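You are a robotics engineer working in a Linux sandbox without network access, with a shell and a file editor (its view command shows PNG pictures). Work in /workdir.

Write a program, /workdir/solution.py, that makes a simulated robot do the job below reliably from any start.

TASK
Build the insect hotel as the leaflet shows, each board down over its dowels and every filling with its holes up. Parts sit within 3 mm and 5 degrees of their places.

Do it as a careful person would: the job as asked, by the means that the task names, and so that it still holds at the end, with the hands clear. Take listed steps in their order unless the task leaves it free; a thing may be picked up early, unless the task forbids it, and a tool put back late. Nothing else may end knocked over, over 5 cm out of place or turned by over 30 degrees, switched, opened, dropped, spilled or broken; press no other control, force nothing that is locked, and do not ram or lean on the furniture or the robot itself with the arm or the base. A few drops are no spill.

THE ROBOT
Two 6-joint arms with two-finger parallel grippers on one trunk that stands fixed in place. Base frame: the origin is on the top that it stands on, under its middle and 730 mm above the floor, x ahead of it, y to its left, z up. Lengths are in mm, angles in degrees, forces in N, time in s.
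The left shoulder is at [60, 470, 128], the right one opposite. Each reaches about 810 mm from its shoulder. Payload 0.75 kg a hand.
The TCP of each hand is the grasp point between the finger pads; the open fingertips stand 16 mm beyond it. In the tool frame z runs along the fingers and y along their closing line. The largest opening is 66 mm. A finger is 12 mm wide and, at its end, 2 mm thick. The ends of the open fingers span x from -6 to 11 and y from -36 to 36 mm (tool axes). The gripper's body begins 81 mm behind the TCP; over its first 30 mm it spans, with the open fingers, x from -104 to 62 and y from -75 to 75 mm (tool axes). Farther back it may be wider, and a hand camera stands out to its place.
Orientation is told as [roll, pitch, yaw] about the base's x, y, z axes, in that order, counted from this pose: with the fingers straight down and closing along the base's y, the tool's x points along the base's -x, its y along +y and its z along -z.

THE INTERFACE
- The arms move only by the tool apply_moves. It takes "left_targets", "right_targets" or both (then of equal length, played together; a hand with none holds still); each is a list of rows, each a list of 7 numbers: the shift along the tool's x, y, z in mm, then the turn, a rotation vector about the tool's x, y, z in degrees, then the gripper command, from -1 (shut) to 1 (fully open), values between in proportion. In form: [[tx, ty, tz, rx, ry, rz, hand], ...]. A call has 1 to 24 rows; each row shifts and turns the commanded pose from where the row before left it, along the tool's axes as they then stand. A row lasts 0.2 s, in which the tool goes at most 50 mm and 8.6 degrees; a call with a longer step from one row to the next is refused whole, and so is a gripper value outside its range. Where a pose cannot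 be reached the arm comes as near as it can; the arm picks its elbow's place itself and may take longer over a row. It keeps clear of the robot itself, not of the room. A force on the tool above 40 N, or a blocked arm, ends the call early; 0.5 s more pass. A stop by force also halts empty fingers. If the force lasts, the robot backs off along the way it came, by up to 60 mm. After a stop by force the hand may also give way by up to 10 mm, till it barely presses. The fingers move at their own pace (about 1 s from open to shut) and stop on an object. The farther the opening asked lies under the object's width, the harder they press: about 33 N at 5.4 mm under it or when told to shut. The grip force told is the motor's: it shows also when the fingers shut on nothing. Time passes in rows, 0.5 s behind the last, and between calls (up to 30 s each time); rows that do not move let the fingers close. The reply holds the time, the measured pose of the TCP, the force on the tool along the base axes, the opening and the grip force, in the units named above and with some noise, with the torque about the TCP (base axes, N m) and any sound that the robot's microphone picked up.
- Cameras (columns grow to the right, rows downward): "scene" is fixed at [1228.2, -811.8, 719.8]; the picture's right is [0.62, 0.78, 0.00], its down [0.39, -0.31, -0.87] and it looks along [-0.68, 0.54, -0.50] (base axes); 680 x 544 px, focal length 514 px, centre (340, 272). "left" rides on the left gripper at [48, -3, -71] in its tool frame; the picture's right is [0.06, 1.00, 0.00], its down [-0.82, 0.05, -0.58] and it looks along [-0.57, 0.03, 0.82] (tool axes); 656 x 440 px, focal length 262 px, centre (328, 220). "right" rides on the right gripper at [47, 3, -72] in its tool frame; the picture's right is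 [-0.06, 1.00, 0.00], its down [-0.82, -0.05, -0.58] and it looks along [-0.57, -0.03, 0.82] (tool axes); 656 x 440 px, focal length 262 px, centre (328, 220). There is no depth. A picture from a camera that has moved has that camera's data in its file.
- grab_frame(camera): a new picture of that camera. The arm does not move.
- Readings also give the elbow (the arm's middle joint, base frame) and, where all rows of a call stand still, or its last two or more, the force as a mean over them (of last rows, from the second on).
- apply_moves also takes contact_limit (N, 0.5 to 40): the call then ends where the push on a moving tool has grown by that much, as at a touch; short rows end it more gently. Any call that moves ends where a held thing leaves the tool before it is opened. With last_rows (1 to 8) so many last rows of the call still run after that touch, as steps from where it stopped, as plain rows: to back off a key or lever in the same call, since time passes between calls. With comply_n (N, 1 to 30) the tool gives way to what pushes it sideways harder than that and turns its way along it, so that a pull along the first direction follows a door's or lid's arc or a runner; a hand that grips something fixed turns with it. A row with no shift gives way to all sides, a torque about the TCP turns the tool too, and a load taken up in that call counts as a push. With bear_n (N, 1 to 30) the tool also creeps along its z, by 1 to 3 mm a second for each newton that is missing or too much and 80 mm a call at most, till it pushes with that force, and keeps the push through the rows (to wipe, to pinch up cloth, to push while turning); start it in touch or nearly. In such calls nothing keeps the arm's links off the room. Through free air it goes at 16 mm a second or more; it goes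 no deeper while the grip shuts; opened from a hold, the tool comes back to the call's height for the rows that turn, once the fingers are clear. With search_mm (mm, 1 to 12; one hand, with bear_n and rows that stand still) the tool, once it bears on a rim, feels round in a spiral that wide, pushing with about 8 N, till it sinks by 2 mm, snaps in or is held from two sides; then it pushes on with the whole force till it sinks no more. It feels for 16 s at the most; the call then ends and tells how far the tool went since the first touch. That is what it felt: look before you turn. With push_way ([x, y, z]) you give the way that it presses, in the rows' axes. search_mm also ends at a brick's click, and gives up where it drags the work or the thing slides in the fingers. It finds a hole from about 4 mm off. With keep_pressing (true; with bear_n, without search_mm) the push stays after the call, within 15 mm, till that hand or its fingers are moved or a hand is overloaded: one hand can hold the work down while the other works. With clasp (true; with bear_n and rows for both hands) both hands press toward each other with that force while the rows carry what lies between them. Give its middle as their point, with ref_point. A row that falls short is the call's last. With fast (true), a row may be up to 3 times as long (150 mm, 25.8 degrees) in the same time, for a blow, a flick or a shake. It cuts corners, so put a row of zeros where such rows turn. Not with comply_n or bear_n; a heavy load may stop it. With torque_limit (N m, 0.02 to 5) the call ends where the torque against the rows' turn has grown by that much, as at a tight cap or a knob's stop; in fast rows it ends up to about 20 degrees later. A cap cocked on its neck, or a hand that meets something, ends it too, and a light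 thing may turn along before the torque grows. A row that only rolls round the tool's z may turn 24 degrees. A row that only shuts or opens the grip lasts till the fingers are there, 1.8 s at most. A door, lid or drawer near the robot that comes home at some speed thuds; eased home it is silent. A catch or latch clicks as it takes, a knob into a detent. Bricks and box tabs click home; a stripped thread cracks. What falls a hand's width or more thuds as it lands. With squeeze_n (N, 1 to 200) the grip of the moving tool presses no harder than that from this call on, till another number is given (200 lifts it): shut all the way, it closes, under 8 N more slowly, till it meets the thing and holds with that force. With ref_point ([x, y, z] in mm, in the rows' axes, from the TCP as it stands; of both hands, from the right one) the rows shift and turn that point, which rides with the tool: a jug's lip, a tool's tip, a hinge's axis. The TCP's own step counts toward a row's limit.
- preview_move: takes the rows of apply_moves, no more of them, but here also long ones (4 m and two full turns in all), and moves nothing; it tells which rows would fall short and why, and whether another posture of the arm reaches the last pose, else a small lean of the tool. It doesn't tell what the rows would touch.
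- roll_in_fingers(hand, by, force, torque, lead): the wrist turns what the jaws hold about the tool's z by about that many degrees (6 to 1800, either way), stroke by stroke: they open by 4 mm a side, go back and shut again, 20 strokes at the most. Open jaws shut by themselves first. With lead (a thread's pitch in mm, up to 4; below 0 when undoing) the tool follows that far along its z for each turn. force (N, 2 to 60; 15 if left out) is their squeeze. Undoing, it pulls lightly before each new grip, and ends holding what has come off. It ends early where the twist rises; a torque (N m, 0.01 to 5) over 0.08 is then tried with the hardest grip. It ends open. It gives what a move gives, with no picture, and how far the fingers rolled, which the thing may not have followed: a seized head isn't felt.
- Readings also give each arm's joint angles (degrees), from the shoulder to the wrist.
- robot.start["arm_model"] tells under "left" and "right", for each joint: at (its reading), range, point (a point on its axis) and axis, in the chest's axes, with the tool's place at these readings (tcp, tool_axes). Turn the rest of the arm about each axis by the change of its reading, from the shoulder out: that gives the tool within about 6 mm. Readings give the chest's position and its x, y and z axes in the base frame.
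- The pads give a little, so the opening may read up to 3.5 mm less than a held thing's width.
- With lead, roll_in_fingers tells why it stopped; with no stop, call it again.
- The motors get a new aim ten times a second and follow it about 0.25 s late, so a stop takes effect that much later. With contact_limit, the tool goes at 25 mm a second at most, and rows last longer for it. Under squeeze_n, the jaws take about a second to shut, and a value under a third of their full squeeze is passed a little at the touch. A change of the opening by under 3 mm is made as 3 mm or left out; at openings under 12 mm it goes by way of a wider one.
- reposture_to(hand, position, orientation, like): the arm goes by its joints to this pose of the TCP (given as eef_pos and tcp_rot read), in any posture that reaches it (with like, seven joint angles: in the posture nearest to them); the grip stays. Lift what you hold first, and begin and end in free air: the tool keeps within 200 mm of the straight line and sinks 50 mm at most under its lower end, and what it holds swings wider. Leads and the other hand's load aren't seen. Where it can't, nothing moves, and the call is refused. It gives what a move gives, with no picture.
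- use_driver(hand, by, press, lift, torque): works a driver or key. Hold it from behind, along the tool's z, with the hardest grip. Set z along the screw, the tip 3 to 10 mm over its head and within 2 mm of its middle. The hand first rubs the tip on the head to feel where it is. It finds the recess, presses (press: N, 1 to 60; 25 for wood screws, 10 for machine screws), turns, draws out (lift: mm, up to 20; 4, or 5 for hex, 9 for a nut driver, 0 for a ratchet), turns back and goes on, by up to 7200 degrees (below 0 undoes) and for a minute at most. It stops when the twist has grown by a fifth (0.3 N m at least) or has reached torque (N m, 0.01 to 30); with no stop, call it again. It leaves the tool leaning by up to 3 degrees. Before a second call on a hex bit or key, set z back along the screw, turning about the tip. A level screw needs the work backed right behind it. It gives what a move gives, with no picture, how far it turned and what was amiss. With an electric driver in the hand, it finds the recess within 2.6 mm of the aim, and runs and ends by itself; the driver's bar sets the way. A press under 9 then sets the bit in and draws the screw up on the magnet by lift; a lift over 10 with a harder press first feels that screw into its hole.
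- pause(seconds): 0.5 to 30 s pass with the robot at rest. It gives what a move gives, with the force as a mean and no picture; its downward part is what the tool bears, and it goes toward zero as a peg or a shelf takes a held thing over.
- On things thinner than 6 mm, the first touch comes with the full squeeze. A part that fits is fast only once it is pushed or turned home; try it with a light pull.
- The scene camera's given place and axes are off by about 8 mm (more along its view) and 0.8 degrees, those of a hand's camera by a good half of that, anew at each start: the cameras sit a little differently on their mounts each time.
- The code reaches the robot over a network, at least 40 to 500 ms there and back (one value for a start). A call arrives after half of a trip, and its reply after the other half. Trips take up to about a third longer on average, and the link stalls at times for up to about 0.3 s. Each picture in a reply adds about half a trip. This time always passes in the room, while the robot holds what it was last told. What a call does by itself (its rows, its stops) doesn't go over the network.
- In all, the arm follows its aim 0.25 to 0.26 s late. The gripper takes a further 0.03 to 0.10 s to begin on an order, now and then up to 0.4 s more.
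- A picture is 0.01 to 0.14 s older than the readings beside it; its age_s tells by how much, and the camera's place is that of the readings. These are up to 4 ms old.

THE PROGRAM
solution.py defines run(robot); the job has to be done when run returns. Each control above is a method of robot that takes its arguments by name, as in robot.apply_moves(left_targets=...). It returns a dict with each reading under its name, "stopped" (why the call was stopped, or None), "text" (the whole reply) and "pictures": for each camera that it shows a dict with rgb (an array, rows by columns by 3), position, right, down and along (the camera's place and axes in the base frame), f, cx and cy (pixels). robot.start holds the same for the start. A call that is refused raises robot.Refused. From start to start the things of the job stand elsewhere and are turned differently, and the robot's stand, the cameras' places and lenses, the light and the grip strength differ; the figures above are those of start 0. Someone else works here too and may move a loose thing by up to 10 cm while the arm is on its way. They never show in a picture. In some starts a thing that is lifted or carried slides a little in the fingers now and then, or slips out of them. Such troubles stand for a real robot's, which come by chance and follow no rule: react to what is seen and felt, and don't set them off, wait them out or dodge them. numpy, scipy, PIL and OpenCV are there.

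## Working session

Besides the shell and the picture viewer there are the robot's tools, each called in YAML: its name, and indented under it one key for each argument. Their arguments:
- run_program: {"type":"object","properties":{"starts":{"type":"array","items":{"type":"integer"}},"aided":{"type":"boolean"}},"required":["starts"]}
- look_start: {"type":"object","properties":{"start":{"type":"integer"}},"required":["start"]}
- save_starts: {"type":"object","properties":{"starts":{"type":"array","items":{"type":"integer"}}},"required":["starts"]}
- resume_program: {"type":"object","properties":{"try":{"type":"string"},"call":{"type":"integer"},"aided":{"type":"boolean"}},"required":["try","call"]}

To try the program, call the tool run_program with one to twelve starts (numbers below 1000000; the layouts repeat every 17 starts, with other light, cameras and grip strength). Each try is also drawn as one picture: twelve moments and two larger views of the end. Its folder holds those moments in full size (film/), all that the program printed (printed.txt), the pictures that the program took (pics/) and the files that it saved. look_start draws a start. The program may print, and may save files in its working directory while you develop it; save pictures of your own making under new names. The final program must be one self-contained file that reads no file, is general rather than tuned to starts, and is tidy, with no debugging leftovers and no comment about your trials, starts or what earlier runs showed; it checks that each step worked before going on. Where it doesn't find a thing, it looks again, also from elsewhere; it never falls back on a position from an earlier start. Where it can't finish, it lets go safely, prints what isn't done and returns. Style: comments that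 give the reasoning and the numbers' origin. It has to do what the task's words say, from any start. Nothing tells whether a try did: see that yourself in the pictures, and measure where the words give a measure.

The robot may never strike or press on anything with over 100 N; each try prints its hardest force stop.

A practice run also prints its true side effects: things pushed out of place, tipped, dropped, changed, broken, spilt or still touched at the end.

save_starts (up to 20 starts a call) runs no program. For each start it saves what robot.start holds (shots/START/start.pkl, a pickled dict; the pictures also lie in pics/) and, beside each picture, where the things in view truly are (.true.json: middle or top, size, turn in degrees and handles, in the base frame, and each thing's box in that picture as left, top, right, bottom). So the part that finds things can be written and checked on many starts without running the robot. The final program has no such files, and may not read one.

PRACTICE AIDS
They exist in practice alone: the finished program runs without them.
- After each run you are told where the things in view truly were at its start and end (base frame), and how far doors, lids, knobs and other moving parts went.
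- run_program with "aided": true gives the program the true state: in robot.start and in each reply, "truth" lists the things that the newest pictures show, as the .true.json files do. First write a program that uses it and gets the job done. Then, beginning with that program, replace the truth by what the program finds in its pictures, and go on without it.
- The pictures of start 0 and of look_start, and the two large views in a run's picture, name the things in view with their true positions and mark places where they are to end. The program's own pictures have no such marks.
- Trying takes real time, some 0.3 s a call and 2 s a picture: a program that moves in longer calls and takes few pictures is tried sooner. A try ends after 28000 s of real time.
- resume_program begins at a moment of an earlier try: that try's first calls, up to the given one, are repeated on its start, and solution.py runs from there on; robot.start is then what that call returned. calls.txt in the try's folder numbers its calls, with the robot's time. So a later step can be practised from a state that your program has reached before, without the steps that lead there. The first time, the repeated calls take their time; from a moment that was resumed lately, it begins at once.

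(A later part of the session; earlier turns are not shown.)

run_program:
  starts: [343,347,348,354,342,351,344,353,340,346,349,355]

```text
start 343: the program ran to its end; ended at 2008 s after 1046 calls; force stops 1, the hardest at 45 N; side effects: none; picture: runs/042_start343/film.png
truly, at the start (base frame, mm): hotel back board middle [509.0, -101.0, 12.0], turned 96.0 degrees; hotel side board middle [574.0, -427.0, 37.0], turned 88.0 degrees; hotel side board middle [406.0, -421.0, 37.0], turned 88.0 degrees; hotel cross board middle [490.0, -424.0, 37.0], turned 88.0 degrees; hotel cross board middle [658.0, -429.0, 37.0], turned 88.0 degrees; hotel divider middle [596.0, -295.0, 37.0], turned 88.0 degrees; hotel divider middle [486.0, -292.0, 37.0], turned 88.0 degrees; hotel ceiling board middle [532.0, -425.0, 37.0], turned 88.0 degrees; long roof board middle [448.0, -423.0, 41.0], turned 88.0 degrees; short roof board middle [616.0, -428.0, 41.0], turned 88.0 degrees; drilled nest block middle [621.0, 166.0, 34.0], turned 113.0 degrees; drilled nest block middle [470.0, 309.0, 34.0], turned 149.0 degrees; clay nest brick middle [619.0, 324.0, 34.0], turned 30.0 degrees; clay nest brick middle [397.0, 231.0, 34.0], turned 98.0 degrees; reed bundle middle [686.0, 246.0, 13.0], turned 87.0 degrees; reed bundle middle [554.0, 76.0, 25.0], turned 149.0 degrees
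truly, at the end (base frame, mm): hotel back board middle [426.0, -58.0, 12.0], turned 110.0 degrees; hotel side board middle [496.0, -102.0, 40.0], turned 20.0 degrees; hotel side board middle [451.0, 22.0, 40.0], turned 20.0 degrees; hotel cross board middle [530.0, -20.0, 40.0], turned 110.0 degrees; hotel cross board middle [468.0, -42.0, 40.0], turned 110.0 degrees; hotel divider middle [437.0, -54.0, 40.0], turned 20.0 degrees; hotel divider middle [499.0, -31.0, 40.0], turned 21.0 degrees; hotel ceiling board middle [406.0, -65.0, 40.0], turned 110.0 degrees; long roof board middle [378.0, -120.0, 44.0], turned -25.0 degrees; short roof board middle [351.0, -36.0, 44.0], turned 65.0 degrees; drilled nest block middle [511.0, -63.0, 37.0], turned 110.0 degrees; drilled nest block middle [425.0, -23.0, 37.0], turned 110.0 degrees; clay nest brick middle [460.0, -80.0, 37.0], turned -70.0 degrees; clay nest brick middle [436.0, -89.0, 37.0], turned 110.0 degrees; reed bundle middle [471.0, 7.0, 37.0], turned 167.0 degrees; reed bundle middle [506.0, -8.0, 37.0], turned 142.0 degrees
found 18 {} 2
Setback with 16 parts built in: the left arm stopped: stopped in row 6 (left hand): the force on the tool passed its limit at 45 N (the readings are from after the stop); the commanded pose is now the measured one [970]
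END 18 [] calls 1046 cpu 186

start 347: the program ran to its end; ended at 1527 s after 799 calls; force stops 0; side effects: none; picture: runs/042_start347/film.png
truly, at the start (base frame, mm): hotel back board middle [333.0, 17.0, 12.0], turned 38.0 degrees; hotel side board middle [188.0, -271.0, 37.0], turned 47.0 degrees; hotel side board middle [65.0, -156.0, 37.0], turned 47.0 degrees; hotel cross board middle [126.0, -214.0, 37.0], turned 47.0 degrees; hotel cross board middle [249.0, -328.0, 37.0], turned 47.0 degrees; hotel divider middle [291.0, -187.0, 37.0], turned 47.0 degrees; hotel divider middle [211.0, -112.0, 37.0], turned 47.0 degrees; hotel ceiling board middle [157.0, -242.0, 37.0], turned 47.0 degrees; long roof board middle [96.0, -185.0, 41.0], turned 47.0 degrees; short roof board middle [218.0, -300.0, 41.0], turned 47.0 degrees; drilled nest block middle [579.0, 16.0, 30.0], turned -137.0 degrees; drilled nest block middle [640.0, 292.0, 34.0], turned 114.0 degrees; clay nest brick middle [481.0, 320.0, 25.0], turned -137.0 degrees; clay nest brick middle [564.0, 254.0, 34.0], turned -135.0 degrees; reed bundle middle [660.0, 153.0, 34.0], turned 48.0 degrees; reed bundle middle [515.0, 184.0, 34.0], turned 133.0 degrees
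truly, at the end (base frame, mm): hotel back board middle [318.0, -2.0, 12.0], turned 80.0 degrees; hotel side board middle [380.0, 54.0, 40.0], turned 170.0 degrees; hotel side board middle [356.0, -76.0, 40.0], turned 170.0 degrees; hotel cross board middle [427.0, -21.0, 40.0], turned 80.0 degrees; hotel cross board middle [362.0, -10.0, 40.0], turned 80.0 degrees; hotel divider middle [394.0, -16.0, 40.0], turned -10.0 degrees; hotel divider middle [329.0, -4.0, 40.0], turned -10.0 degrees; hotel ceiling board middle [297.0, 2.0, 40.0], turned 80.0 degrees; long roof board middle [245.0, -31.0, 44.0], turned 125.0 degrees; short roof board middle [264.0, 54.0, 44.0], turned 35.0 degrees; drilled nest block middle [335.0, 29.0, 37.0], turned 170.0 degrees; drilled nest block middle [389.0, -49.0, 37.0], turned -10.0 degrees; clay nest brick middle [311.0, -34.0, 37.0], turned -100.0 degrees; clay nest brick middle [337.0, -38.0, 37.0], turned -100.0 degrees; reed bundle middle [389.0, 32.0, 37.0], turned 23.0 degrees; reed bundle middle [412.0, 0.0, 37.0], turned 115.0 degrees
found 18 {} 2
Setback with 12 parts built in: the brick does not show where it was [568]
END 18 [] calls 799 cpu 136

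start 348: the program ran to its end; ended at 1821 s after 985 calls; force stops 0; side effects: none; picture: runs/042_start348/film.png
truly, at the start (base frame, mm): hotel back board middle [377.0, -12.0, 12.0], turned 27.0 degrees; hotel side board middle [179.0, -278.0, 37.0], turned 44.0 degrees; hotel side board middle [63.0, -156.0, 37.0], turned 44.0 degrees; hotel cross board middle [121.0, -217.0, 37.0], turned 44.0 degrees; hotel cross board middle [237.0, -339.0, 37.0], turned 44.0 degrees; hotel divider middle [287.0, -200.0, 37.0], turned 44.0 degrees; hotel divider middle [211.0, -120.0, 37.0], turned 44.0 degrees; hotel ceiling board middle [150.0, -248.0, 37.0], turned 44.0 degrees; long roof board middle [92.0, -187.0, 41.0], turned 44.0 degrees; short roof board middle [208.0, -309.0, 41.0], turned 44.0 degrees; drilled nest block middle [575.0, 59.0, 34.0], turned 56.0 degrees; drilled nest block middle [652.0, 284.0, 34.0], turned 51.0 degrees; clay nest brick middle [743.0, 243.0, 34.0], turned -109.0 degrees; clay nest brick middle [528.0, 279.0, 34.0], turned 47.0 degrees; reed bundle middle [626.0, 157.0, 34.0], turned 134.0 degrees; reed bundle middle [476.0, 97.0, 13.0], turned 130.0 degrees
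truly, at the end (base frame, mm): hotel back board middle [374.0, -28.0, 12.0], turned 45.0 degrees; hotel side board middle [457.0, -17.0, 40.0], turned -45.0 degrees; hotel side board middle [364.0, -110.0, 40.0], turned 135.0 degrees; hotel cross board middle [453.0, -106.0, 40.0], turned 45.0 degrees; hotel cross board middle [407.0, -59.0, 40.0], turned 45.0 degrees; hotel divider middle [430.0, -83.0, 40.0], turned 135.0 degrees; hotel divider middle [383.0, -36.0, 40.0], turned 135.0 degrees; hotel ceiling board middle [359.0, -12.0, 40.0], turned 45.0 degrees; long roof board middle [298.0, -10.0, 44.0], turned 90.0 degrees; short roof board middle [363.0, 49.0, 44.0], turned 180.0 degrees; drilled nest block middle [405.0, -106.0, 37.0], turned 45.0 degrees; drilled nest block middle [406.0, -12.0, 37.0], turned 45.0 degrees; clay nest brick middle [351.0, -49.0, 37.0], turned -135.0 degrees; clay nest brick middle [369.0, -67.0, 37.0], turned 45.0 degrees; reed bundle middle [453.0, -79.0, 37.0], turned 101.0 degrees; reed bundle middle [454.0, -40.0, 37.0], turned -18.0 degrees
found 18 {} 2
Setback with 7 parts built in: the right arm stopped: stopped in row 5 (right hand): the held thing left the tool; the commanded pose is now the measured one [372]
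Setback with 15 parts built in: the reeds does not show where it was [757]
END 18 [] calls 985 cpu 141

start 354: the program ran to its end; ended at 1796 s after 997 calls; force stops 0; side effects: none; picture: runs/042_start354/film.png
truly, at the start (base frame, mm): hotel back board middle [604.0, 32.0, 12.0], turned 7.0 degrees; hotel side board middle [572.0, -298.0, 37.0], turned 95.0 degrees; hotel side board middle [405.0, -312.0, 37.0], turned 95.0 degrees; hotel cross board middle [489.0, -305.0, 37.0], turned 95.0 degrees; hotel cross board middle [656.0, -290.0, 37.0], turned 95.0 degrees; hotel divider middle [579.0, -165.0, 37.0], turned 95.0 degrees; hotel divider middle [469.0, -174.0, 37.0], turned 95.0 degrees; hotel ceiling board middle [530.0, -301.0, 37.0], turned 95.0 degrees; long roof board middle [447.0, -308.0, 41.0], turned 95.0 degrees; short roof board middle [614.0, -294.0, 41.0], turned 95.0 degrees; drilled nest block middle [676.0, 337.0, 30.0], turned 176.0 degrees; drilled nest block middle [520.0, 413.0, 34.0], turned 94.0 degrees; clay nest brick middle [649.0, 464.0, 32.0], turned 83.0 degrees; clay nest brick middle [429.0, 353.0, 34.0], turned -144.0 degrees; reed bundle middle [454.0, 451.0, 34.0], turned -64.0 degrees; reed bundle middle [675.0, 255.0, 25.0], turned 163.0 degrees
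truly, at the end (base frame, mm): hotel back board middle [468.0, 50.0, 12.0], turned 108.0 degrees; hotel side board middle [537.0, 3.0, 40.0], turned -162.0 degrees; hotel side board middle [496.0, 129.0, 40.0], turned -162.0 degrees; hotel cross board middle [574.0, 85.0, 40.0], turned 108.0 degrees; hotel cross board middle [511.0, 64.0, 40.0], turned 108.0 degrees; hotel divider middle [479.0, 54.0, 40.0], turned -162.0 degrees; hotel divider middle [543.0, 74.0, 40.0], turned -161.0 degrees; hotel ceiling board middle [448.0, 43.0, 40.0], turned 108.0 degrees; long roof board middle [418.0, -10.0, 44.0], turned 153.0 degrees; short roof board middle [395.0, 74.0, 44.0], turned 63.0 degrees; drilled nest block middle [553.0, 42.0, 37.0], turned 108.0 degrees; drilled nest block middle [468.0, 85.0, 37.0], turned 18.0 degrees; clay nest brick middle [477.0, 18.0, 37.0], turned -72.0 degrees; clay nest brick middle [502.0, 27.0, 37.0], turned 108.0 degrees; reed bundle middle [525.0, 88.0, 37.0], turned -98.0 degrees; reed bundle middle [516.0, 114.0, 37.0], turned 147.0 degrees
found 18 {} 2
Setback with 12 parts built in: the brick has slid too far in the fingers [789]
END 18 [] calls 997 cpu 186

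start 342: the simulator could not run this start; take another

start 351: the program ran to its end; ended at 1595 s after 927 calls; force stops 0; side effects: none; picture: runs/042_start351/film.png
truly, at the start (base frame, mm): hotel back board middle [401.0, -26.0, 12.0], turned 50.0 degrees; hotel side board middle [198.0, -255.0, 37.0], turned 44.0 degrees; hotel side board middle [81.0, -134.0, 37.0], turned 44.0 degrees; hotel cross board middle [140.0, -195.0, 37.0], turned 44.0 degrees; hotel cross board middle [256.0, -315.0, 37.0], turned 44.0 degrees; hotel divider middle [305.0, -176.0, 37.0], turned 44.0 degrees; hotel divider middle [229.0, -97.0, 37.0], turned 44.0 degrees; hotel ceiling board middle [169.0, -225.0, 37.0], turned 44.0 degrees; long roof board middle [110.0, -165.0, 41.0], turned 44.0 degrees; short roof board middle [227.0, -285.0, 41.0], turned 44.0 degrees; drilled nest block middle [619.0, 121.0, 34.0], turned 114.0 degrees; drilled nest block middle [662.0, 277.0, 34.0], turned 91.0 degrees; clay nest brick middle [722.0, 229.0, 34.0], turned 48.0 degrees; clay nest brick middle [495.0, 320.0, 32.0], turned -69.0 degrees; reed bundle middle [730.0, 135.0, 13.0], turned -133.0 degrees; reed bundle middle [534.0, 125.0, 34.0], turned 153.0 degrees
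truly, at the end (base frame, mm): hotel back board middle [349.0, 16.0, 12.0], turned 44.0 degrees; hotel side board middle [433.0, 25.0, 40.0], turned 134.0 degrees; hotel side board middle [337.0, -66.0, 40.0], turned -46.0 degrees; hotel cross board middle [426.0, -63.0, 40.0], turned 44.0 degrees; hotel cross board middle [381.0, -16.0, 40.0], turned 44.0 degrees; hotel divider middle [403.0, -40.0, 40.0], turned -46.0 degrees; hotel divider middle [358.0, 8.0, 40.0], turned -46.0 degrees; hotel ceiling board middle [335.0, 32.0, 40.0], turned 44.0 degrees; long roof board middle [273.0, 35.0, 44.0], turned 89.0 degrees; short roof board middle [340.0, 93.0, 44.0], turned -2.0 degrees; drilled nest block middle [381.0, 32.0, 37.0], turned 134.0 degrees; drilled nest block middle [379.0, -64.0, 37.0], turned 44.0 degrees; clay nest brick middle [325.0, -5.0, 37.0], turned 44.0 degrees; clay nest brick middle [342.0, -25.0, 37.0], turned -136.0 degrees; reed bundle middle [426.0, 0.0, 37.0], turned 9.0 degrees; reed bundle middle [445.0, -19.0, 37.0], turned 149.0 degrees
found 18 {} 2
Setback with 0 parts built in: the right arm stopped: stopped in row 5 (right hand): the held thing left the tool; the commanded pose is now the measured one [61]
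Setback with 16 parts built in: the reeds needs another grip [779]
Setback with 16 parts built in: the reeds has slid too far in the fingers [819]
END 18 [] calls 927 cpu 146

start 344: the program ran to its end; ended at 1887 s after 946 calls; force stops 0; side effects: none; picture: runs/042_start344/film.png
truly, at the start (base frame, mm): hotel back board middle [403.0, -2.0, 12.0], turned -29.0 degrees; hotel side board middle [179.0, -266.0, 37.0], turned 43.0 degrees; hotel side board middle [65.0, -144.0, 37.0], turned 43.0 degrees; hotel cross board middle [122.0, -205.0, 37.0], turned 43.0 degrees; hotel cross board middle [237.0, -327.0, 37.0], turned 43.0 degrees; hotel divider middle [288.0, -189.0, 37.0], turned 43.0 degrees; hotel divider middle [213.0, -109.0, 37.0], turned 43.0 degrees; hotel ceiling board middle [151.0, -235.0, 37.0], turned 43.0 degrees; long roof board middle [93.0, -174.0, 41.0], turned 43.0 degrees; short roof board middle [208.0, -297.0, 41.0], turned 43.0 degrees; drilled nest block middle [657.0, 74.0, 34.0], turned -133.0 degrees; drilled nest block middle [674.0, 321.0, 34.0], turned -83.0 degrees; clay nest brick middle [715.0, 226.0, 34.0], turned -70.0 degrees; clay nest brick middle [574.0, 317.0, 34.0], turned -96.0 degrees; reed bundle middle [704.0, 140.0, 34.0], turned -177.0 degrees; reed bundle middle [541.0, 163.0, 34.0], turned -175.0 degrees
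truly, at the end (base frame, mm): hotel back board middle [381.0, -46.0, 12.0], turned -124.0 degrees; hotel side board middle [301.0, -72.0, 40.0], turned 146.0 degrees; hotel side board middle [374.0, 38.0, 40.0], turned -34.0 degrees; hotel cross board middle [288.0, 16.0, 40.0], turned 56.0 degrees; hotel cross board middle [343.0, -21.0, 40.0], turned 57.0 degrees; hotel divider middle [316.0, -3.0, 40.0], turned 146.0 degrees; hotel divider middle [371.0, -39.0, 40.0], turned 147.0 degrees; hotel ceiling board middle [398.0, -57.0, 40.0], turned 56.0 degrees; long roof board middle [460.0, -48.0, 44.0], turned 101.0 degrees; short roof board middle [407.0, -119.0, 44.0], turned 11.0 degrees; drilled nest block middle [334.0, 26.0, 37.0], turned 146.0 degrees; drilled nest block middle [352.0, -67.0, 37.0], turned -124.0 degrees; clay nest brick middle [377.0, -4.0, 37.0], turned -123.0 degrees; clay nest brick middle [399.0, -18.0, 37.0], turned -123.0 degrees; reed bundle middle [295.0, -13.0, 37.0], turned 104.0 degrees; reed bundle middle [316.0, -28.0, 37.0], turned 152.0 degrees
found 18 {} 2
Setback with 8 parts built in: the right arm stopped: stopped in row 5 (right hand): the held thing left the tool; the commanded pose is now the measured one [423]
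Setback with 12 parts built in: the brick has slid too far in the fingers [635]
END 18 [] calls 946 cpu 132

start 353: the program ran to its end; ended at 1212 s after 596 calls; force stops 0; side effects: none; picture: runs/042_start353/film.png
truly, at the start (base frame, mm): hotel back board middle [355.0, 24.0, 12.0], turned 39.0 degrees; hotel side board middle [165.0, -275.0, 37.0], turned 44.0 degrees; hotel side board middle [47.0, -155.0, 37.0], turned 44.0 degrees; hotel cross board middle [106.0, -215.0, 37.0], turned 44.0 degrees; hotel cross board middle [224.0, -335.0, 37.0], turned 44.0 degrees; hotel divider middle [271.0, -195.0, 37.0], turned 44.0 degrees; hotel divider middle [194.0, -117.0, 37.0], turned 44.0 degrees; hotel ceiling board middle [135.0, -245.0, 37.0], turned 44.0 degrees; long roof board middle [76.0, -185.0, 41.0], turned 44.0 degrees; short roof board middle [194.0, -305.0, 41.0], turned 44.0 degrees; drilled nest block middle [582.0, 27.0, 32.0], turned 104.0 degrees; drilled nest block middle [663.0, 322.0, 34.0], turned 78.0 degrees; clay nest brick middle [713.0, 192.0, 34.0], turned 124.0 degrees; clay nest brick middle [518.0, 301.0, 34.0], turned 136.0 degrees; reed bundle middle [693.0, 85.0, 13.0], turned 45.0 degrees; reed bundle middle [513.0, 168.0, 34.0], turned -43.0 degrees
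truly, at the end (base frame, mm): hotel back board middle [348.0, -60.0, 12.0], turned 38.0 degrees; hotel side board middle [431.0, -60.0, 40.0], turned 128.0 degrees; hotel side board middle [327.0, -141.0, 40.0], turned 128.0 degrees; hotel cross board middle [416.0, -148.0, 40.0], turned 38.0 degrees; hotel cross board middle [376.0, -96.0, 40.0], turned -142.0 degrees; hotel divider middle [396.0, -122.0, 40.0], turned 128.0 degrees; hotel divider middle [355.0, -70.0, 40.0], turned 128.0 degrees; hotel ceiling board middle [335.0, -43.0, 40.0], turned 38.0 degrees; long roof board middle [274.0, -33.0, 44.0], turned 83.0 degrees; short roof board middle [192.0, -305.0, 41.0], turned 48.0 degrees; drilled nest block middle [582.0, 27.0, 32.0], turned 104.0 degrees; drilled nest block middle [663.0, 322.0, 34.0], turned 78.0 degrees; clay nest brick middle [713.0, 192.0, 34.0], turned 124.0 degrees; clay nest brick middle [518.0, 301.0, 34.0], turned 136.0 degrees; reed bundle middle [693.0, 85.0, 13.0], turned 45.0 degrees; reed bundle middle [513.0, 168.0, 34.0], turned -43.0 degrees
found 18 {} 2
Setback with 8 parts built in: the right arm stopped: stopped in row 7 (right hand): the held thing left the tool; the commanded pose is now the measured one [499]
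Setback with 8 parts built in: the right arm stopped: out of reach [509]
Setback with 8 parts built in: the right arm stopped: out of reach [517]
Setback with 8 parts built in: the right arm stopped: out of reach [525]
Setback with 8 parts built in: the right arm stopped: out of reach [536]
Setback with 8 parts built in: the right arm stopped: out of reach [544]
Setback with 8 parts built in: the right arm stopped: out of reach [552]
Setback with 8 parts built in: the right arm stopped: out of reach [560]
Setback with 8 parts built in: the right arm stopped: out of reach [570]
Setback with 8 parts built in: the right arm stopped: out of reach [580]
Setback with 8 parts built in: the right arm stopped: out of reach [588]
Setback with 8 parts built in: the right arm stopped: out of reach [596]
HALT 8

start 340: the program ran to its end; ended at 1867 s after 940 calls; force stops 0; side effects: none; picture: runs/042_start340/film.png
truly, at the start (base frame, mm): hotel back board middle [498.0, 23.0, 12.0], turned -178.0 degrees; hotel side board middle [574.0, -310.0, 37.0], turned 88.0 degrees; hotel side board middle [407.0, -306.0, 37.0], turned 88.0 degrees; hotel cross board middle [490.0, -308.0, 37.0], turned 88.0 degrees; hotel cross board middle [658.0, -312.0, 37.0], turned 88.0 degrees; hotel divider middle [596.0, -179.0, 37.0], turned 88.0 degrees; hotel divider middle [486.0, -176.0, 37.0], turned 88.0 degrees; hotel ceiling board middle [532.0, -309.0, 37.0], turned 88.0 degrees; long roof board middle [449.0, -307.0, 41.0], turned 88.0 degrees; short roof board middle [616.0, -311.0, 41.0], turned 88.0 degrees; drilled nest block middle [592.0, 225.0, 34.0], turned 143.0 degrees; drilled nest block middle [543.0, 420.0, 34.0], turned -45.0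 degrees; clay nest brick middle [513.0, 322.0, 34.0], turned -79.0 degrees; clay nest brick middle [687.0, 423.0, 13.0], turned -86.0 degrees; reed bundle middle [399.0, 432.0, 34.0], turned 131.0 degrees; reed bundle middle [509.0, 209.0, 34.0], turned 33.0 degrees
truly, at the end (base frame, mm): hotel back board middle [471.0, -18.0, 12.0], turned -136.0 degrees; hotel side board middle [483.0, 65.0, 40.0], turned 134.0 degrees; hotel side board middle [388.0, -28.0, 40.0], turned -45.0 degrees; hotel cross board middle [394.0, 61.0, 40.0], turned 44.0 degrees; hotel cross board middle [440.0, 14.0, 40.0], turned 45.0 degrees; hotel divider middle [463.0, -10.0, 40.0], turned -45.0 degrees; hotel divider middle [417.0, 38.0, 40.0], turned -46.0 degrees; hotel ceiling board middle [486.0, -33.0, 40.0], turned 44.0 degrees; long roof board middle [547.0, -37.0, 44.0], turned 89.0 degrees; short roof board middle [481.0, -94.0, 44.0], turned -1.0 degrees; drilled nest block middle [439.0, -33.0, 37.0], turned 135.0 degrees; drilled nest block middle [441.0, 62.0, 37.0], turned -46.0 degrees; clay nest brick middle [495.0, 5.0, 37.0], turned -135.0 degrees; clay nest brick middle [477.0, 24.0, 37.0], turned -135.0 degrees; reed bundle middle [411.0, 14.0, 37.0], turned 83.0 degrees; reed bundle middle [393.0, -5.0, 37.0], turned 12.0 degrees
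found 18 {} 2
END 18 [] calls 940 cpu 142

start 346: the program ran to its end; ended at 1844 s after 950 calls; force stops 0; side effects: none; picture: runs/042_start346/film.png
truly, at the start (base frame, mm): hotel back board middle [537.0, -46.0, 12.0], turned 93.0 degrees; hotel side board middle [612.0, -358.0, 37.0], turned 89.0 degrees; hotel side board middle [444.0, -354.0, 37.0], turned 89.0 degrees; hotel cross board middle [528.0, -356.0, 37.0], turned 89.0 degrees; hotel cross board middle [696.0, -360.0, 37.0], turned 89.0 degrees; hotel divider middle [633.0, -226.0, 37.0], turned 89.0 degrees; hotel divider middle [523.0, -224.0, 37.0], turned 89.0 degrees; hotel ceiling board middle [570.0, -357.0, 37.0], turned 89.0 degrees; long roof board middle [486.0, -355.0, 41.0], turned 89.0 degrees; short roof board middle [654.0, -359.0, 41.0], turned 89.0 degrees; drilled nest block middle [705.0, 124.0, 30.0], turned 108.0 degrees; drilled nest block middle [624.0, 388.0, 34.0], turned 143.0 degrees; clay nest brick middle [495.0, 387.0, 34.0], turned -155.0 degrees; clay nest brick middle [490.0, 262.0, 34.0], turned 126.0 degrees; reed bundle middle [408.0, 360.0, 13.0], turned -94.0 degrees; reed bundle middle [563.0, 105.0, 25.0], turned -142.0 degrees
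truly, at the end (base frame, mm): hotel back board middle [459.0, 39.0, 12.0], turned 45.0 degrees; hotel side board middle [447.0, -43.0, 40.0], turned -45.0 degrees; hotel side board middle [541.0, 50.0, 40.0], turned 135.0 degrees; hotel cross board middle [537.0, -39.0, 40.0], turned 45.0 degrees; hotel cross board middle [490.0, 7.0, 40.0], turned 45.0 degrees; hotel divider middle [467.0, 31.0, 40.0], turned 135.0 degrees; hotel divider middle [514.0, -16.0, 40.0], turned 136.0 degrees; hotel ceiling board middle [443.0, 55.0, 40.0], turned 45.0 degrees; long roof board middle [382.0, 58.0, 44.0], turned 90.0 degrees; short roof board middle [447.0, 116.0, 44.0], turned 0.0 degrees; drilled nest block middle [490.0, 55.0, 37.0], turned 45.0 degrees; drilled nest block middle [490.0, -40.0, 37.0], turned 135.0 degrees; clay nest brick middle [434.0, 18.0, 37.0], turned -135.0 degrees; clay nest brick middle [453.0, -1.0, 37.0], turned 45.0 degrees; reed bundle middle [518.0, 6.0, 37.0], turned -106.0 degrees; reed bundle middle [557.0, 7.0, 37.0], turned -102.0 degrees
found 18 {} 2
Setback with 9 parts built in: a finger came down on something at the hotel [560]
END 18 [] calls 950 cpu 158

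start 349: the program ran to its end; ended at 2002 s after 955 calls; force stops 0; side effects: none; picture: runs/042_start349/film.png
truly, at the start (base frame, mm): hotel back board middle [510.0, -11.0, 12.0], turned 90.0 degrees; hotel side board middle [621.0, -346.0, 37.0], turned 94.0 degrees; hotel side board middle [453.0, -357.0, 37.0], turned 94.0 degrees; hotel cross board middle [537.0, -351.0, 37.0], turned 94.0 degrees; hotel cross board middle [705.0, -341.0, 37.0], turned 94.0 degrees; hotel divider middle [631.0, -213.0, 37.0], turned 94.0 degrees; hotel divider middle [521.0, -220.0, 37.0], turned 94.0 degrees; hotel ceiling board middle [579.0, -349.0, 37.0], turned 94.0 degrees; long roof board middle [495.0, -354.0, 41.0], turned 94.0 degrees; short roof board middle [663.0, -344.0, 41.0], turned 94.0 degrees; drilled nest block middle [683.0, 157.0, 34.0], turned -96.0 degrees; drilled nest block middle [556.0, 370.0, 34.0], turned 19.0 degrees; clay nest brick middle [479.0, 389.0, 34.0], turned 60.0 degrees; clay nest brick middle [428.0, 261.0, 32.0], turned 23.0 degrees; reed bundle middle [658.0, 275.0, 34.0], turned 93.0 degrees; reed bundle middle [594.0, 211.0, 34.0], turned -53.0 degrees
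truly, at the end (base frame, mm): hotel back board middle [471.0, -3.0, 12.0], turned 114.0 degrees; hotel side board middle [545.0, -43.0, 40.0], turned 24.0 degrees; hotel side board middle [491.0, 78.0, 40.0], turned -156.0 degrees; hotel cross board middle [573.0, 43.0, 40.0], turned -66.0 degrees; hotel cross board middle [512.0, 16.0, 40.0], turned 115.0 degrees; hotel divider middle [482.0, 2.0, 40.0], turned 25.0 degrees; hotel divider middle [543.0, 29.0, 40.0], turned 25.0 degrees; hotel ceiling board middle [452.0, -12.0, 40.0], turned 114.0 degrees; long roof board middle [428.0, -68.0, 44.0], turned -21.0 degrees; short roof board middle [396.0, 13.0, 44.0], turned -111.0 degrees; drilled nest block middle [557.0, -2.0, 37.0], turned -156.0 degrees; drilled nest block middle [468.0, 32.0, 37.0], turned -66.0 degrees; clay nest brick middle [508.0, -24.0, 37.0], turned -65.0 degrees; clay nest brick middle [484.0, -34.0, 37.0], turned 115.0 degrees; reed bundle middle [524.0, 41.0, 37.0], turned 60.0 degrees; reed bundle middle [547.0, 52.0, 37.0], turned -69.0 degrees
found 18 {} 2
Setback with 0 parts built in: the hotel does not show where it was [56]
Setback with 8 parts built in: the short roof does not show where it was [415]
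Setback with 8 parts built in: a finger came down on something at the short roof [442]
STIR short roof [445]
STIR short roof [468]
STIR short roof [490]
STIR short roof [516]
STIR short roof [537]
Setback with 8 parts built in: a finger came down on something at the short roof [569]
END 18 [] calls 955 cpu 225

start 355: the program ran to its end; ended at 1504 s after 795 calls; force stops 0; side effects: none; picture: runs/042_start355/film.png
truly, at the start (base frame, mm): hotel back board middle [542.0, 34.0, 12.0], turned -9.0 degrees; hotel side board middle [575.0, -319.0, 37.0], turned 93.0 degrees; hotel side board middle [408.0, -329.0, 37.0], turned 93.0 degrees; hotel cross board middle [491.0, -324.0, 37.0], turned 93.0 degrees; hotel cross board middle [659.0, -314.0, 37.0], turned 93.0 degrees; hotel divider middle [586.0, -186.0, 37.0], turned 93.0 degrees; hotel divider middle [476.0, -193.0, 37.0], turned 93.0 degrees; hotel ceiling board middle [533.0, -322.0, 37.0], turned 93.0 degrees; long roof board middle [450.0, -326.0, 41.0], turned 93.0 degrees; short roof board middle [617.0, -317.0, 41.0], turned 93.0 degrees; drilled nest block middle [608.0, 259.0, 34.0], turned -3.0 degrees; drilled nest block middle [617.0, 373.0, 34.0], turned 15.0 degrees; clay nest brick middle [380.0, 296.0, 32.0], turned -40.0 degrees; clay nest brick middle [448.0, 493.0, 13.0], turned 1.0 degrees; reed bundle middle [357.0, 470.0, 13.0], turned -98.0 degrees; reed bundle middle [520.0, 237.0, 34.0], turned 89.0 degrees
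truly, at the end (base frame, mm): hotel back board middle [414.0, 79.0, 12.0], turned 47.0 degrees; hotel side board middle [406.0, -5.0, 40.0], turned 137.0 degrees; hotel side board middle [496.0, 92.0, 40.0], turned 137.0 degrees; hotel cross board middle [495.0, 3.0, 40.0], turned 47.0 degrees; hotel cross board middle [447.0, 48.0, 40.0], turned 47.0 degrees; hotel divider middle [423.0, 71.0, 40.0], turned 137.0 degrees; hotel divider middle [471.0, 25.0, 40.0], turned 138.0 degrees; hotel ceiling board middle [398.0, 93.0, 40.0], turned 47.0 degrees; long roof board middle [337.0, 93.0, 44.0], turned 92.0 degrees; short roof board middle [400.0, 155.0, 44.0], turned 2.0 degrees; drilled nest block middle [448.0, 1.0, 37.0], turned -43.0 degrees; drilled nest block middle [445.0, 95.0, 37.0], turned -43.0 degrees; clay nest brick middle [410.0, 38.0, 37.0], turned 47.0 degrees; clay nest brick middle [390.0, 56.0, 37.0], turned 47.0 degrees; reed bundle middle [493.0, 68.0, 37.0], turned -38.0 degrees; reed bundle middle [494.0, 30.0, 37.0], turned 64.0 degrees
found 18 {} 2
Setback with 6 parts built in: the right arm stopped: stopped in row 5 (right hand): the held thing left the tool; the commanded pose is now the measured one [313]
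END 18 [] calls 795 cpu 142
```

```bash
cd /workdir; sed -n '/^\[48[5-9] /,/^\[526 /p' runs/042_start353/log.txt | grep -v " fit " | cut -c1-260 | head -80
```

```text
[485 825s] r travel 7 [290. -68. 141.] err [-0.5  1.  -2.2  0.6  0.1 -0.6] dq [  -4  -16   81   56 -117   13] F [ 1.7  3.6 -1.8] op 66.1 
[487 830s] r travel 18 [230. -38. 142.] err [ 0.2 -0.9 -1.1 -0.9 -0.4  0.3] dq [ 22  33 -23 -61  66 -15] F [-0.9 -4.9 -0.9] op 66.1 
[488 830s] RESULT check long roof [-0.2 -0.4 -0.  -0.6 -0.   0.4] 0.0 0.9
[488 830s] CHECKPOINT 488
[488 830s] STEP advance 8
[488 830s] TAKE short roof [ 195.4 -304.4    5.2] [-0.  0.  1.] grip 216 [-24.8   0.   49. ] way [ 0. -0. -1.] skew 0 fam 0
[489 833s] r travel 8 [ 176. -320.  162.] err [-4.1 -1.  -2.   1.7  0.2 -0.1] dq [ -55 -153  139  129 -105  -67] F [2.8 5.3 0.8] op 46.9 
[491 835s] r travel 2 [ 181. -319.  105.] err [ 2.5 -0.4 -2.1 -0.6 -0.   0.2] dq [-25  81 -13 -44 -22 -30] F [-0.2  0.1  3.5] op 46.9 
[493 838s] r settle 4 [ 180. -319.   96.] err [ 1.6 -0.1  0.1 -0.2  0.1 -0.1] dq [-32  33 -26  -7  12 -20] F [ 0.9 -0.2  3.7] op 46.9 
[494 840s] r settle 4 [ 180. -318.   96.] err [ 1.4  0.2  0.4  0.  -0.2 -0.1] dq [-17   9 -16 -13  -4  -2] F [ 0.3 -0.3  3.1] op 46.9 
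[495 842s] r settle 4 [ 179. -318.   96.] err [ 0.3  0.3 -0.1 -0.1  0.1 -0.1] dq [ -3  15 -10   1   2   6] F [ 0.2 -0.3  3.1] op 46.9 
[496 843s] r slide 3 [ 177. -318.   73.] err [-1.9  0.1  0.1 -0.  -0.  -0. ] dq [ 51 -25  17  -4   8  57] F [ 0.7 -0.7  3.6] op 46.9 
[497 845s] r settle 4 [ 178. -319.   74.] err [-0.4 -0.5  0.6  0.1 -0.1  0.1] dq [  5 -30   9  -6   9   2] F [-0.5  0.1  3.3] op 46.9 
[498 846s] r grip 0 10.8
[499 849s] TEXT stopped in row 7 (right hand): the held thing left the tool; the commanded pose is now the measured one ['stopped in row 7 (right hand): the held thing left the tool; the commanded pose is now the measured one']
[499 849s] >> Setback with 8 parts built in: the right arm stopped: stopped in row 7 (right hand): the held thing left the tool; the commanded pose is now the measured one
[499 849s] CHECKPOINT 499
[501 851s] r grip 10.0 10.1
[502 852s] r rise 3 [ 175. -320.  191.] err [-0.8 -1.   0.8 -0.1  0.1 -0. ] dq [ -1 -21  -2   3  32   0] F [ 1.4  0.2 -3.3] op 10.1 
[503 855s] r travel 7 [ 335. -140.  210.] err [ 2.   2.7 -7.4 -0.6  1.1  0. ] dq [-19 150 -74  46  38 -20] F [-3.5 -5.2 -2.5] op 65.8 
[507 873s] r travel 22 [   7. -482.  191.] err [-0.6  1.9 -3.   1.3 -1.  -0.4] dq [-103   97   65  -27  -17  -73] F [-1.3 -3.7  0.7] op 65.8 
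[509 874s] TEXT None ["right hand out of reach, approached as far as the arm can: row 3 (row 3: the arm would meet the robot's body; short by 1.0 mm and 4.0 degrees)"]
[509 874s] >> Setback with 8 parts built in: the right arm stopped: out of reach
[509 874s] CHECKPOINT 509
[511 885s] r travel 22 [ 335. -139.  202.] err [  2.3   2.6 -15.2  -1.2   1.4   0.6] dq [-13 202   1  27 -18 -70] F [-4.3 -6.7 -1.8] op 65.8 
[515 904s] r travel 22 [   5. -480.  192.] err [-3.3  3.3 -2.2  1.2 -1.2 -0.6] dq [-267  113   42  -84  -32 -226] F [-2.6 -3.2  0.9] op 65.8 
[517 905s] TEXT None ["right hand out of reach, approached as far as the arm can: row 3 (row 3: the arm would meet the robot's body; short by 1.0 mm and 4.0 degrees)"]
[517 905s] >> Setback with 8 parts built in: the right arm stopped: out of reach
[517 905s] CHECKPOINT 517
[519 916s] r travel 22 [ 335. -136.  202.] err [  2.3   5.9 -14.6  -1.3   0.9   0.5] dq [ 33 235 -60 -12 -18 -16] F [-4.2 -5.1 -2.1] op 65.8 
[523 934s] r travel 22 [   6. -483.  196.] err [-1.8  0.5  2.   1.2 -0.8 -0.6] dq [-118  121  -47  -38   57  -74] F [-2.6 -4.1  1.4] op 65.8 
[525 938s] TEXT None ["right hand out of reach, approached as far as the arm can: row 15 (row 15: the arm would meet the robot's body; short by 1.0 mm and 3.0 degrees)"]
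[525 938s] >> Setback with 8 parts built in: the right arm stopped: out of reach
[525 938s] CHECKPOINT 525
[528 949s] r travel 23 [ 333. -137.  201.] err [  0.5   4.8 -15.6  -0.7   1.2   0.3] dq [ 15 177  44  47 -86 -20] F [-4.5 -4.8 -1.2] op 65.8 
[532 968s] r travel 22 [   6. -483.  197.] err [-2.2  0.3  3.1  0.9 -0.9 -0.5] dq [-149  109  -73  -39   62 -124] F [-2.2 -4.   0.3] op 65.8 
[536 980s] TEXT None ["right hand out of reach, approached as far as the arm can: row 4 (row 4: the arm would meet the robot's body; short by 1.0 mm and 3.0 degrees)"]
[536 980s] >> Setback with 8 parts built in: the right arm stopped: out of reach
[536 980s] CHECKPOINT 536
[538 988s] r travel 23 [ 336. -140.  201.] err [  2.9   2.3 -15.6  -1.8   0.8  -0.3] dq [ 13 209  -2 -49 -18  40] F [-4.7 -6.7 -2.8] op 65.8 
[542 1006s] r travel 22 [   8. -485.  196.] err [ 0.4 -1.2  1.6  1.5 -0.2 -0.2] dq [ 97 116 -32   3  76 116] F [-1.7 -3.7  1.7] op 65.8 
[544 1008s] TEXT None ["right hand out of reach, approached as far as the arm can: row 6 (row 6: the arm would meet the robot's body; short by 1.0 mm and 3.0 degrees)"]
[544 1008s] >> Setback with 8 parts built in: the right arm stopped: out of reach
[544 1008s] CHECKPOINT 544
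[546 1018s] r travel 22 [ 332. -140.  203.] err [ -1.3   2.2 -13.7  -1.    1.1   0.2] dq [ 24 120  91  18 -64   5] F [-4.2 -5.7 -1. ] op 65.8 
[550 1037s] r travel 22 [  10. -482.  195.] err [ 2.3  1.4  1.3  0.7 -0.7 -0.4] dq [-8 19 -3 31 88 13] F [-2.3 -2.7  0.9] op 65.8 
[552 1038s] TEXT None ["right hand out of reach, approached as far as the arm can: row 5 (row 5: the arm would meet the robot's body; short by 1.0 mm and 3.0 degrees)"]
[552 1038s] >> Setback with 8 parts built in: the right arm stopped: out of reach
[552 1038s] CHECKPOINT 552
[554 1049s] r travel 22 [ 337. -138.  204.] err [  3.9   4.2 -12.7  -1.    1.3   0.2] dq [-21 227 -84  37  12 -40] F [-5.3 -6.2 -3.6] op 65.8 
[558 1067s] r travel 22 [   6. -481.  194.] err [-2.   2.1 -0.1  0.9 -0.9 -0.5] dq [-180   79    3  -51   11 -146] F [-0.9 -3.3  0. ] op 65.8 
[560 1069s] TEXT None ["right hand out of reach, approached as far as the arm can: row 6 (row 6: the arm would meet the robot's body; short by 1.0 mm and 4.0 degrees)"]
[560 1069s] >> Setback with 8 parts built in: the right arm stopped: out of reach
[560 1069s] CHECKPOINT 560
[562 1080s] r travel 22 [ 333. -137.  198.] err [  0.3   4.6 -18.8  -1.4   1.4   0.6] dq [ 28 216  50  18 -70 -29] F [-4.6 -6.  -2.1] op 65.8 
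[566 1098s] r travel 22 [   7. -480.  197.] err [-1.4  3.8  2.9  1.3 -1.1 -0.8] dq [-208   71  -33  -71  102 -170] F [-1.4 -4.5  0.9] op 65.8 
[570 1110s] TEXT None ["right hand out of reach, approached as far as the arm can: row 4 (row 4: the arm would meet the robot's body; short by 1.0 mm and 3.0 degrees)"]
[570 1110s] >> Setback with 8 parts built in: the right arm stopped: out of reach
[570 1110s] CHECKPOINT 570
[572 1119s] r travel 23 [ 337. -140.  199.] err [  4.    2.1 -17.6  -1.8   0.7   0.2] dq [  5 220  22 -61 -53 -15] F [-4.6 -6.6 -2.6] op 65.8 
[576 1137s] r travel 22 [   5. -481.  196.] err [-3.2  2.3  1.6  1.3 -0.3 -0.2] dq [-118   88  -22 -107   41 -114] F [-2.1 -4.4  1.6] op 65.8 
[580 1151s] TEXT None ["right hand out of reach, approached as far as the arm can: row 14 (row 14: the arm would meet the robot's body; short by 0.0 mm and 3.0 degrees)"]
[580 1151s] >> Setback with 8 parts built in: the right arm stopped: out of reach
[580 1151s] CHECKPOINT 580
[582 1160s] r travel 23 [ 335. -138.  200.] err [  2.    3.8 -16.8  -1.9   1.   -0.1] dq [ 34 235 -16 -48 -10  47] F [-4.6 -6.8 -2.9] op 65.8 
[586 1178s] r travel 22 [  10. -486.  195.] err [ 2.2 -2.8  1.2  1.5 -0.6  0.2] dq [186 135 -30  59  84 168] F [-3.  -4.8  1. ] op 65.8 
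[588 1180s] TEXT None ["right hand out of reach, approached as far as the arm can: row 6 (row 6: the arm would meet the robot's body; short by 1.0 mm and 3.0 degrees)"]
[588 1180s] >> Setback with 8 parts built in: the right arm stopped: out of reach
[588 1180s] CHECKPOINT 588
[590 1190s] r travel 22 [ 333. -138.  201.] err [  0.    4.1 -15.9  -1.2   1.2   0.4] dq [ 26 182  44  18 -60 -12] F [-3.5 -3.8 -1.1] op 65.8 
[594 1208s] r travel 22 [   7. -482.  196.] err [-0.8  1.2  2.1  0.9 -0.7 -0.5] dq [-104   73  -36  -28   67  -73] F [-2.1 -5.   2.3] op 65.8 
[596 1212s] TEXT None ["right hand out of reach, approached as far as the arm can: row 11 (row 11: the arm would meet the robot's body; short by 1.0 mm and 3.0 degrees)"]
[596 1212s] >> Setback with 8 parts built in: the right arm stopped: out of reach
```

```bash
cd /workdir; sed -n '/^\[94[0-9] /,/^\[990 /p' runs/042_start343/log.txt | cut -c1-230 | head -90; cat src/20_arm.py
```

```text
[940 1784s] l rise 6 [396. 277. 118.] err [-1.2 -0.8  1.9 -0.2  0.4 -0. ] dq [ -8 -28 -20 -46  23  49] F [ 1.   0.6 -4.7] op 34.7 
[940 1784s] CHECKPOINT 940
[940 1784s] TAKE reeds [420.  315.   58.2] [ 0.  0. -1.] grip 1539 [-0.  -2.3 23.1] way [-0.8 -0.1 -0.6] skew 0 fam -1
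[942 1791s] l travel 22 [434. 317. 137.] err [ 1.4  0.2 -1.8 -0.3  0.6 -0.1] dq [ 14  79 -77 -34  55   9] F [-9.9  1.9 -1.1] op 41.7 
[943 1791s] fit 0943_4 reeds [-1.8  0.4  6.1 -1.4 -1.  -0.6] 50 0.8
[944 1793s] l travel 2 [435. 315.  77.] err [ 1.5 -0.8 -3.6  0.4 -0.2 -0. ] dq [-15  49 -36  27 -36 -17] F [ 2.2 -1.3  2.3] op 41.7 
[945 1793s] fit 0945_5 reeds [ 0.5  1.4 -6.6  0.3  0.4  0.7] 54 0.85
[946 1796s] l settle 4 [434. 317.  77.] err [-0.8  1.1  1.6 -0.1 -0.2 -0.1] dq [  9 -49  50  13 -18  27] F [ 1.1 -0.1  1.5] op 41.7 
[947 1798s] l settle 4 [434. 315.  75.] err [-0.3 -1.  -0.6  0.2  0.1 -0.2] dq [-19  16 -14   8  11 -15] F [-0.7  0.2  2.6] op 41.7 
[948 1800s] l slide 4 [435. 317.  45.] err [ 0.   0.6  1.1 -0.   0.1  0.2] dq [ 13 -11   3 -10  13  -6] F [ 2.8 -0.4  2.8] op 41.7 
[949 1802s] l grip 0 24.7
[950 1804s] l rise 7 [436. 318. 137.] err [ 2.   1.   3.5 -0.5  0.4  0.1] dq [  32   48 -129  -65  114  -17] F [ 0.3  0.  -3.8] op 24.7 
[950 1804s] SETDOWN [415.7 249.6  22. ] [ 0.2 -1.   0. ] way [ 0.1 -0.6 -0.8]
[951 1810s] l travel 19 [417. 235. 105.] err [-1.2  0.3  0.7  0.3 -1.   0.3] dq [ -34  -77   86    3 -126   23] F [ 6.6 -1.6 -1.3] op 24.7 
[952 1810s] fit 0952_6 reeds [-0.1 -1.1 -2.  -2.9 -1.   0.1] 32 0.84
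[953 1812s] l slide 5 [417. 232.  49.] err [-2.  -0.1 -2.4 -0.2  0.6 -0. ] dq [  4  26  22 -39  24  22] F [1.3 0.8 2.9] op 24.7 
[954 1814s] l settle 4 [420. 231.  48.] err [ 0.4 -0.4 -1.6  0.1 -0.1 -0.1] dq [ -9  24  -6   0 -23  17] F [ 0.9 -0.4  2.9] op 24.7 
[959 1821s] l sink 32 False [  0.5  -0.9 -12.9  -0.6  -0.3  -0.1] F [-1.7  2.7 11.5]
[961 1823s] l grip 34.7 34.7
[962 1826s] l rise 6 [415. 257. 116.] err [ 1.   0.8  4.8  0.2 -0.1 -0.4] dq [ 15 -26 -76  75  97 -50] F [-0.3 -0.6 -4.5] op 34.7 
[962 1826s] CHECKPOINT 962
[962 1826s] TAKE reeds [415.7 249.6  22.4] [ 0.2 -1.   0. ] grip 1557 [-0. -3. 40.] way [-0.1  0.7 -0.7] skew 0 fam 9
[963 1830s] l travel 14 [426. 195. 115.] err [ 1.  -1.3 -3.1  0.7 -0.   0.4] dq [  -7  132 -157   47   90   -7] F [-9.   9.9 -1.5] op 41.7 
[964 1830s] fit 0964_7 reeds [3.5 2.3 0.9 0.1 1.2 0.5] 62 0.9
[965 1833s] l travel 2 [430. 196.  66.] err [ 0.6 -0.3 -1.5 -0.7 -0.  -0.3] dq [  9 -39  69 -38 -98   7] F [ 4.1 -5.4 11.9] op 41.7 
[966 1833s] fit 0966_8 reeds [-0.1 -0.   0.3  0.1 -0.2  0.1] 62 0.92
[967 1836s] l settle 4 [431. 196.  65.] err [ 1.8 -0.1  9.7 -0.9 -0.7 -0.3] dq [   9 -132   19   14  -17   46] F [ 0.5 -2.1 17.9] op 41.7 
[968 1838s] l settle 4 [432. 194.  65.] err [ 2.2 -1.6 10.1 -0.9 -0.6  0. ] dq [  11  -72 -103    2   57   47] F [-9.2 11.1 17.9] op 41.7 
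[969 1840s] l settle 4 [432. 194.  65.] err [ 2.1 -1.9  9.7 -0.8 -1.2  0.2] dq [ -3 -83 -73  21  27 -20] F [-3.6  4.8 24.9] op 41.7 
[970 1842s] TEXT stopped in row 6 (left hand): the force on the tool passed its limit at 45 N (the readings are from after the stop); the commanded pose is now the measured one ['stops so far: 1, the hardest at 45 N', 'stopped in 
[970 1842s] >> Setback with 16 parts built in: the left arm stopped: stopped in row 6 (left hand): the force on the tool passed its limit at 45 N (the readings are from after the stop); the commanded pose is now the measured one
[970 1842s] CHECKPOINT 970
[971 1845s] l rise 9 [431. 196. 188.] err [ 0.9  0.  -1.5  0.9  0.2  0.2] dq [  -4  104 -124   72   98   42] F [-0.2 -0.2 -3.3] op 41.7 
[972 1848s] l travel 10 [387.  49. 196.] err [-1.7 -0.4  1.6 -0.7 -0.1 -0.1] dq [ -3 -61  77 -39 -73   7] F [ 6.2 -9.1  2.5] op 65.6 
[973 1848s] TAKE reeds [419.3 249.   24.7] [ 0.2 -1.  -0. ] grip 1557 [-0. -3. 40.] way [-0.1  0.7 -0.7] skew 0 fam 9
[974 1858s] l travel 11 [430. 194. 120.] err [ 0.7 -0.2  0.1 -0.1 -0.3  0. ] dq [  0   4 -14   9 -11 -13] F [-3.6  3.7 -0.6] op 41.7 
[975 1858s] fit 0975_9 reeds [-0.1  2.5  0.7  1.6  0.1 -0.3] 51 0.94
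[976 1860s] l travel 2 [428. 195.  66.] err [-1.4  0.5 -2.5  0.1  0.5  0. ] dq [ -1   2  53 -28 -17  -6] F [-0.1  0.1  2.5] op 41.7 
[977 1860s] fit 0977_0 reeds [ 0.3 -2.6 -0.8 -1.2 -0.   0.8] 62 0.95
[978 1863s] l settle 4 [430. 196.  55.] err [ 0.9  0.1  0.2 -0.3 -0.  -0.2] dq [  8 -16  12  -5 -33  18] F [ 1.1 -3.4  1.6] op 41.7 
[979 1865s] l slide 4 [429. 196.  30.] err [-0.9  0.  -0.6  0.5  0.3  0.1] dq [ -8  39 -38  10  56   7] F [0.5 0.5 1.3] op 41.7 
[980 1867s] l grip 0 24.7
[981 1869s] l rise 7 [429. 195. 120.] err [-0.  -0.5  2.9  0.3 -0.1 -0.1] dq [-13  18 -77  49  66  39] F [ 2.2 -0.9 -3.3] op 24.7 
[982 1874s] l travel 19 [419.  30. 151.] err [-1.9  2.5 -0.7  0.2 -0.6  0.3] dq [ -29  -46  109  167  -15 -169] F [ 0.4 -1.4  2.9] op 24.7 
[983 1874s] fit 0983_1 reeds [-0.6 -1.3 -0.4 -0.5  0.9 -0.4] 45 0.98
[983 1874s] holes None 0
[983 1874s] holes None 0
[983 1874s] fit 0983_2 hotel [ 0.1  0.4 -0.5  0.1  0.1 -0.3] 584 0.65
[983 1874s] AIM foot [33.3 30.9 84.6] up [1.  0.4] yaw -44.9 max 84.8
[984 1877s] l start_in 3 [463.  10. 141.] err [ 2.   1.  -1.9  0.3  0.6  0.4] dq [ 25  46 -69 -74  68  51] F [-4.9  6.6 -0.9] op 24.7 
[985 1879s] l slide 3 [459.   7. 127.] err [-0.3 -2.5  0.2 -0.3 -0.4 -0.5] dq [-11  13  -2  57 -57 -34] F [ 5.8 -7.8 -1.1] op 24.7 
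[986 1879s] fit 0986_3 reeds [-0.   0.1 -0.2  0.3  0.  -0. ] 46 0.87
[986 1879s] fit 0986_4 hotel [-0.  -0.1  0.5 -0.   0.  -0.1] 480 0.64
[986 1879s] AIM foot [-4.3 -1.7 61. ] up [3.7 3.5] yaw 44.5 max 62.1
[987 1881s] l settle 4 [460.  11. 123.] err [ 0.6  0.7 -0.4 -0.3  0.1 -0.2] dq [ 24 -14  33 -18 -63  15] F [ 0.5 -1.3  1.8] op 24.7 
[989 1884s] l sink 5.1 True [-0.5 -0.1 -5.2  0.3 -0.1  0.1] F [ 0.7 -0.8  3. ]
[990 1888s] l lean_in 13 [457.  11. 103.] err [-1.3  0.9  0.3  0.3  0.4  0.4] dq [-12  -5 -21 -48  84  14] F [-4.4  6.3 -0.1] op 24.7 


# ---------------------------------------------------------------------------------------------
# The arms' geometry
# ---------------------------------------------------------------------------------------------

SHOULDER = {'left': np.array([60.0, 470, 128]), 'right': np.array([60.0, -470, 128])}
# Link lengths, as in robot.start["arm_model"]; the upper arm is cranked by 60 mm.
UPPER, FORE, HAND = np.hypot(300, 60), 300.0, 199.8
CRANK = np.degrees(np.arctan2(60, 300))
# Joint ranges, less a margin. Elbow and wrist also keep away from being stretched straight,
# and with the elbow folded by 148 degrees or more the hand may meet the arm's own foot.
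LOWEST = np.array([-150, -85, 27, -150, 14, -165])
HIGHEST = np.array([150, 66, 145, 150, 120, 165])
DOWN = np.diag([-1.0, 1, -1])
MOUNT = {'left': pose((47.4, -2.7, -71.1), rot('ZXZ', (-93.45, 35.06, 180))),
         'right': pose((47.7, 2.8, -72.2), rot('ZXZ', (-86.55, 35.06, 180)))}
WIDE = 66.0
TIP = np.array([3.4, 0, 16.7])      # the middle between the fingertips, in the tool's frame


def limb(side, q):
    """Elbow, wrist and tool pose at these joint angles."""
    R = rot('ZY', (q[0], q[1] + CRANK))
    elbow = SHOULDER[side] + UPPER * R[:, 2]
    R = rot('ZY', (q[0], q[1] + q[2]))
    wrist = elbow + FORE * R[:, 2]
    R = R @ rot('ZYZ', q[3:])
    return elbow, wrist, pose(wrist + HAND * R[:, 2], R)


def outreach(q):
    """How far the wrist is from the waist's axis; near that axis the waist would have to spin round."""
    return UPPER * np.sin(np.radians(q[..., 1] + CRANK)) + FORE * np.sin(np.radians(q[..., 1] + q[..., 2]))


def joints(side, T):
    """Joint angles for one or many tool poses, elbow up; a pose out of reach gives the stretched arm."""
    x, y, z = np.moveaxis(T[..., :3, 3] - HAND * T[..., :3, 2] - SHOULDER[side], -1, 0)
    d = np.clip(np.sqrt(x * x + y * y + z * z), 50, UPPER + FORE - 0.1)
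    waist, drop = np.arctan2(y, x), np.arctan2(np.hypot(x, y), z)
    upper = drop - np.arccos((UPPER**2 + d * d - FORE**2) / (2 * UPPER * d))
    fore = drop + np.arccos((FORE**2 + d * d - UPPER**2) / (2 * FORE * d))
    # The rows of the tool's rotation, taken into the forearm's frame.
    a, b, c = np.moveaxis(T[..., :3, :3], (-2, -1), (0, 1))
    a, b = np.cos(waist) * a + np.sin(waist) * b, np.cos(waist) * b - np.sin(waist) * a
    a, c = np.cos(fore) * a - np.sin(fore) * c, np.sin(fore) * a + np.cos(fore) * c
    q = [waist, upper, fore - upper, np.arctan2(b[2], a[2]), np.arctan2(np.hypot(a[2], b[2]), c[2]), np.arctan2(c[1], -c[0])]
    return np.degrees(np.stack(q, -1)) + CRANK * np.array([0, -1, 1, 0, 0, 0])


def tool(tip, heading, tilt=0.0, roll=0.0):
    """The tool pose with its fingertips at tip, closing across the heading and leaning to it by tilt."""
    R = rot('ZXY', (heading, roll, 180 - tilt))
    return pose(tip - R @ TIP, R)


def camera_pose(picture):
    axes = np.array([picture['right'], picture['down'], picture['along']], float).T
    return pose(picture['position'], Rotation.from_matrix(axes).as_matrix())
```

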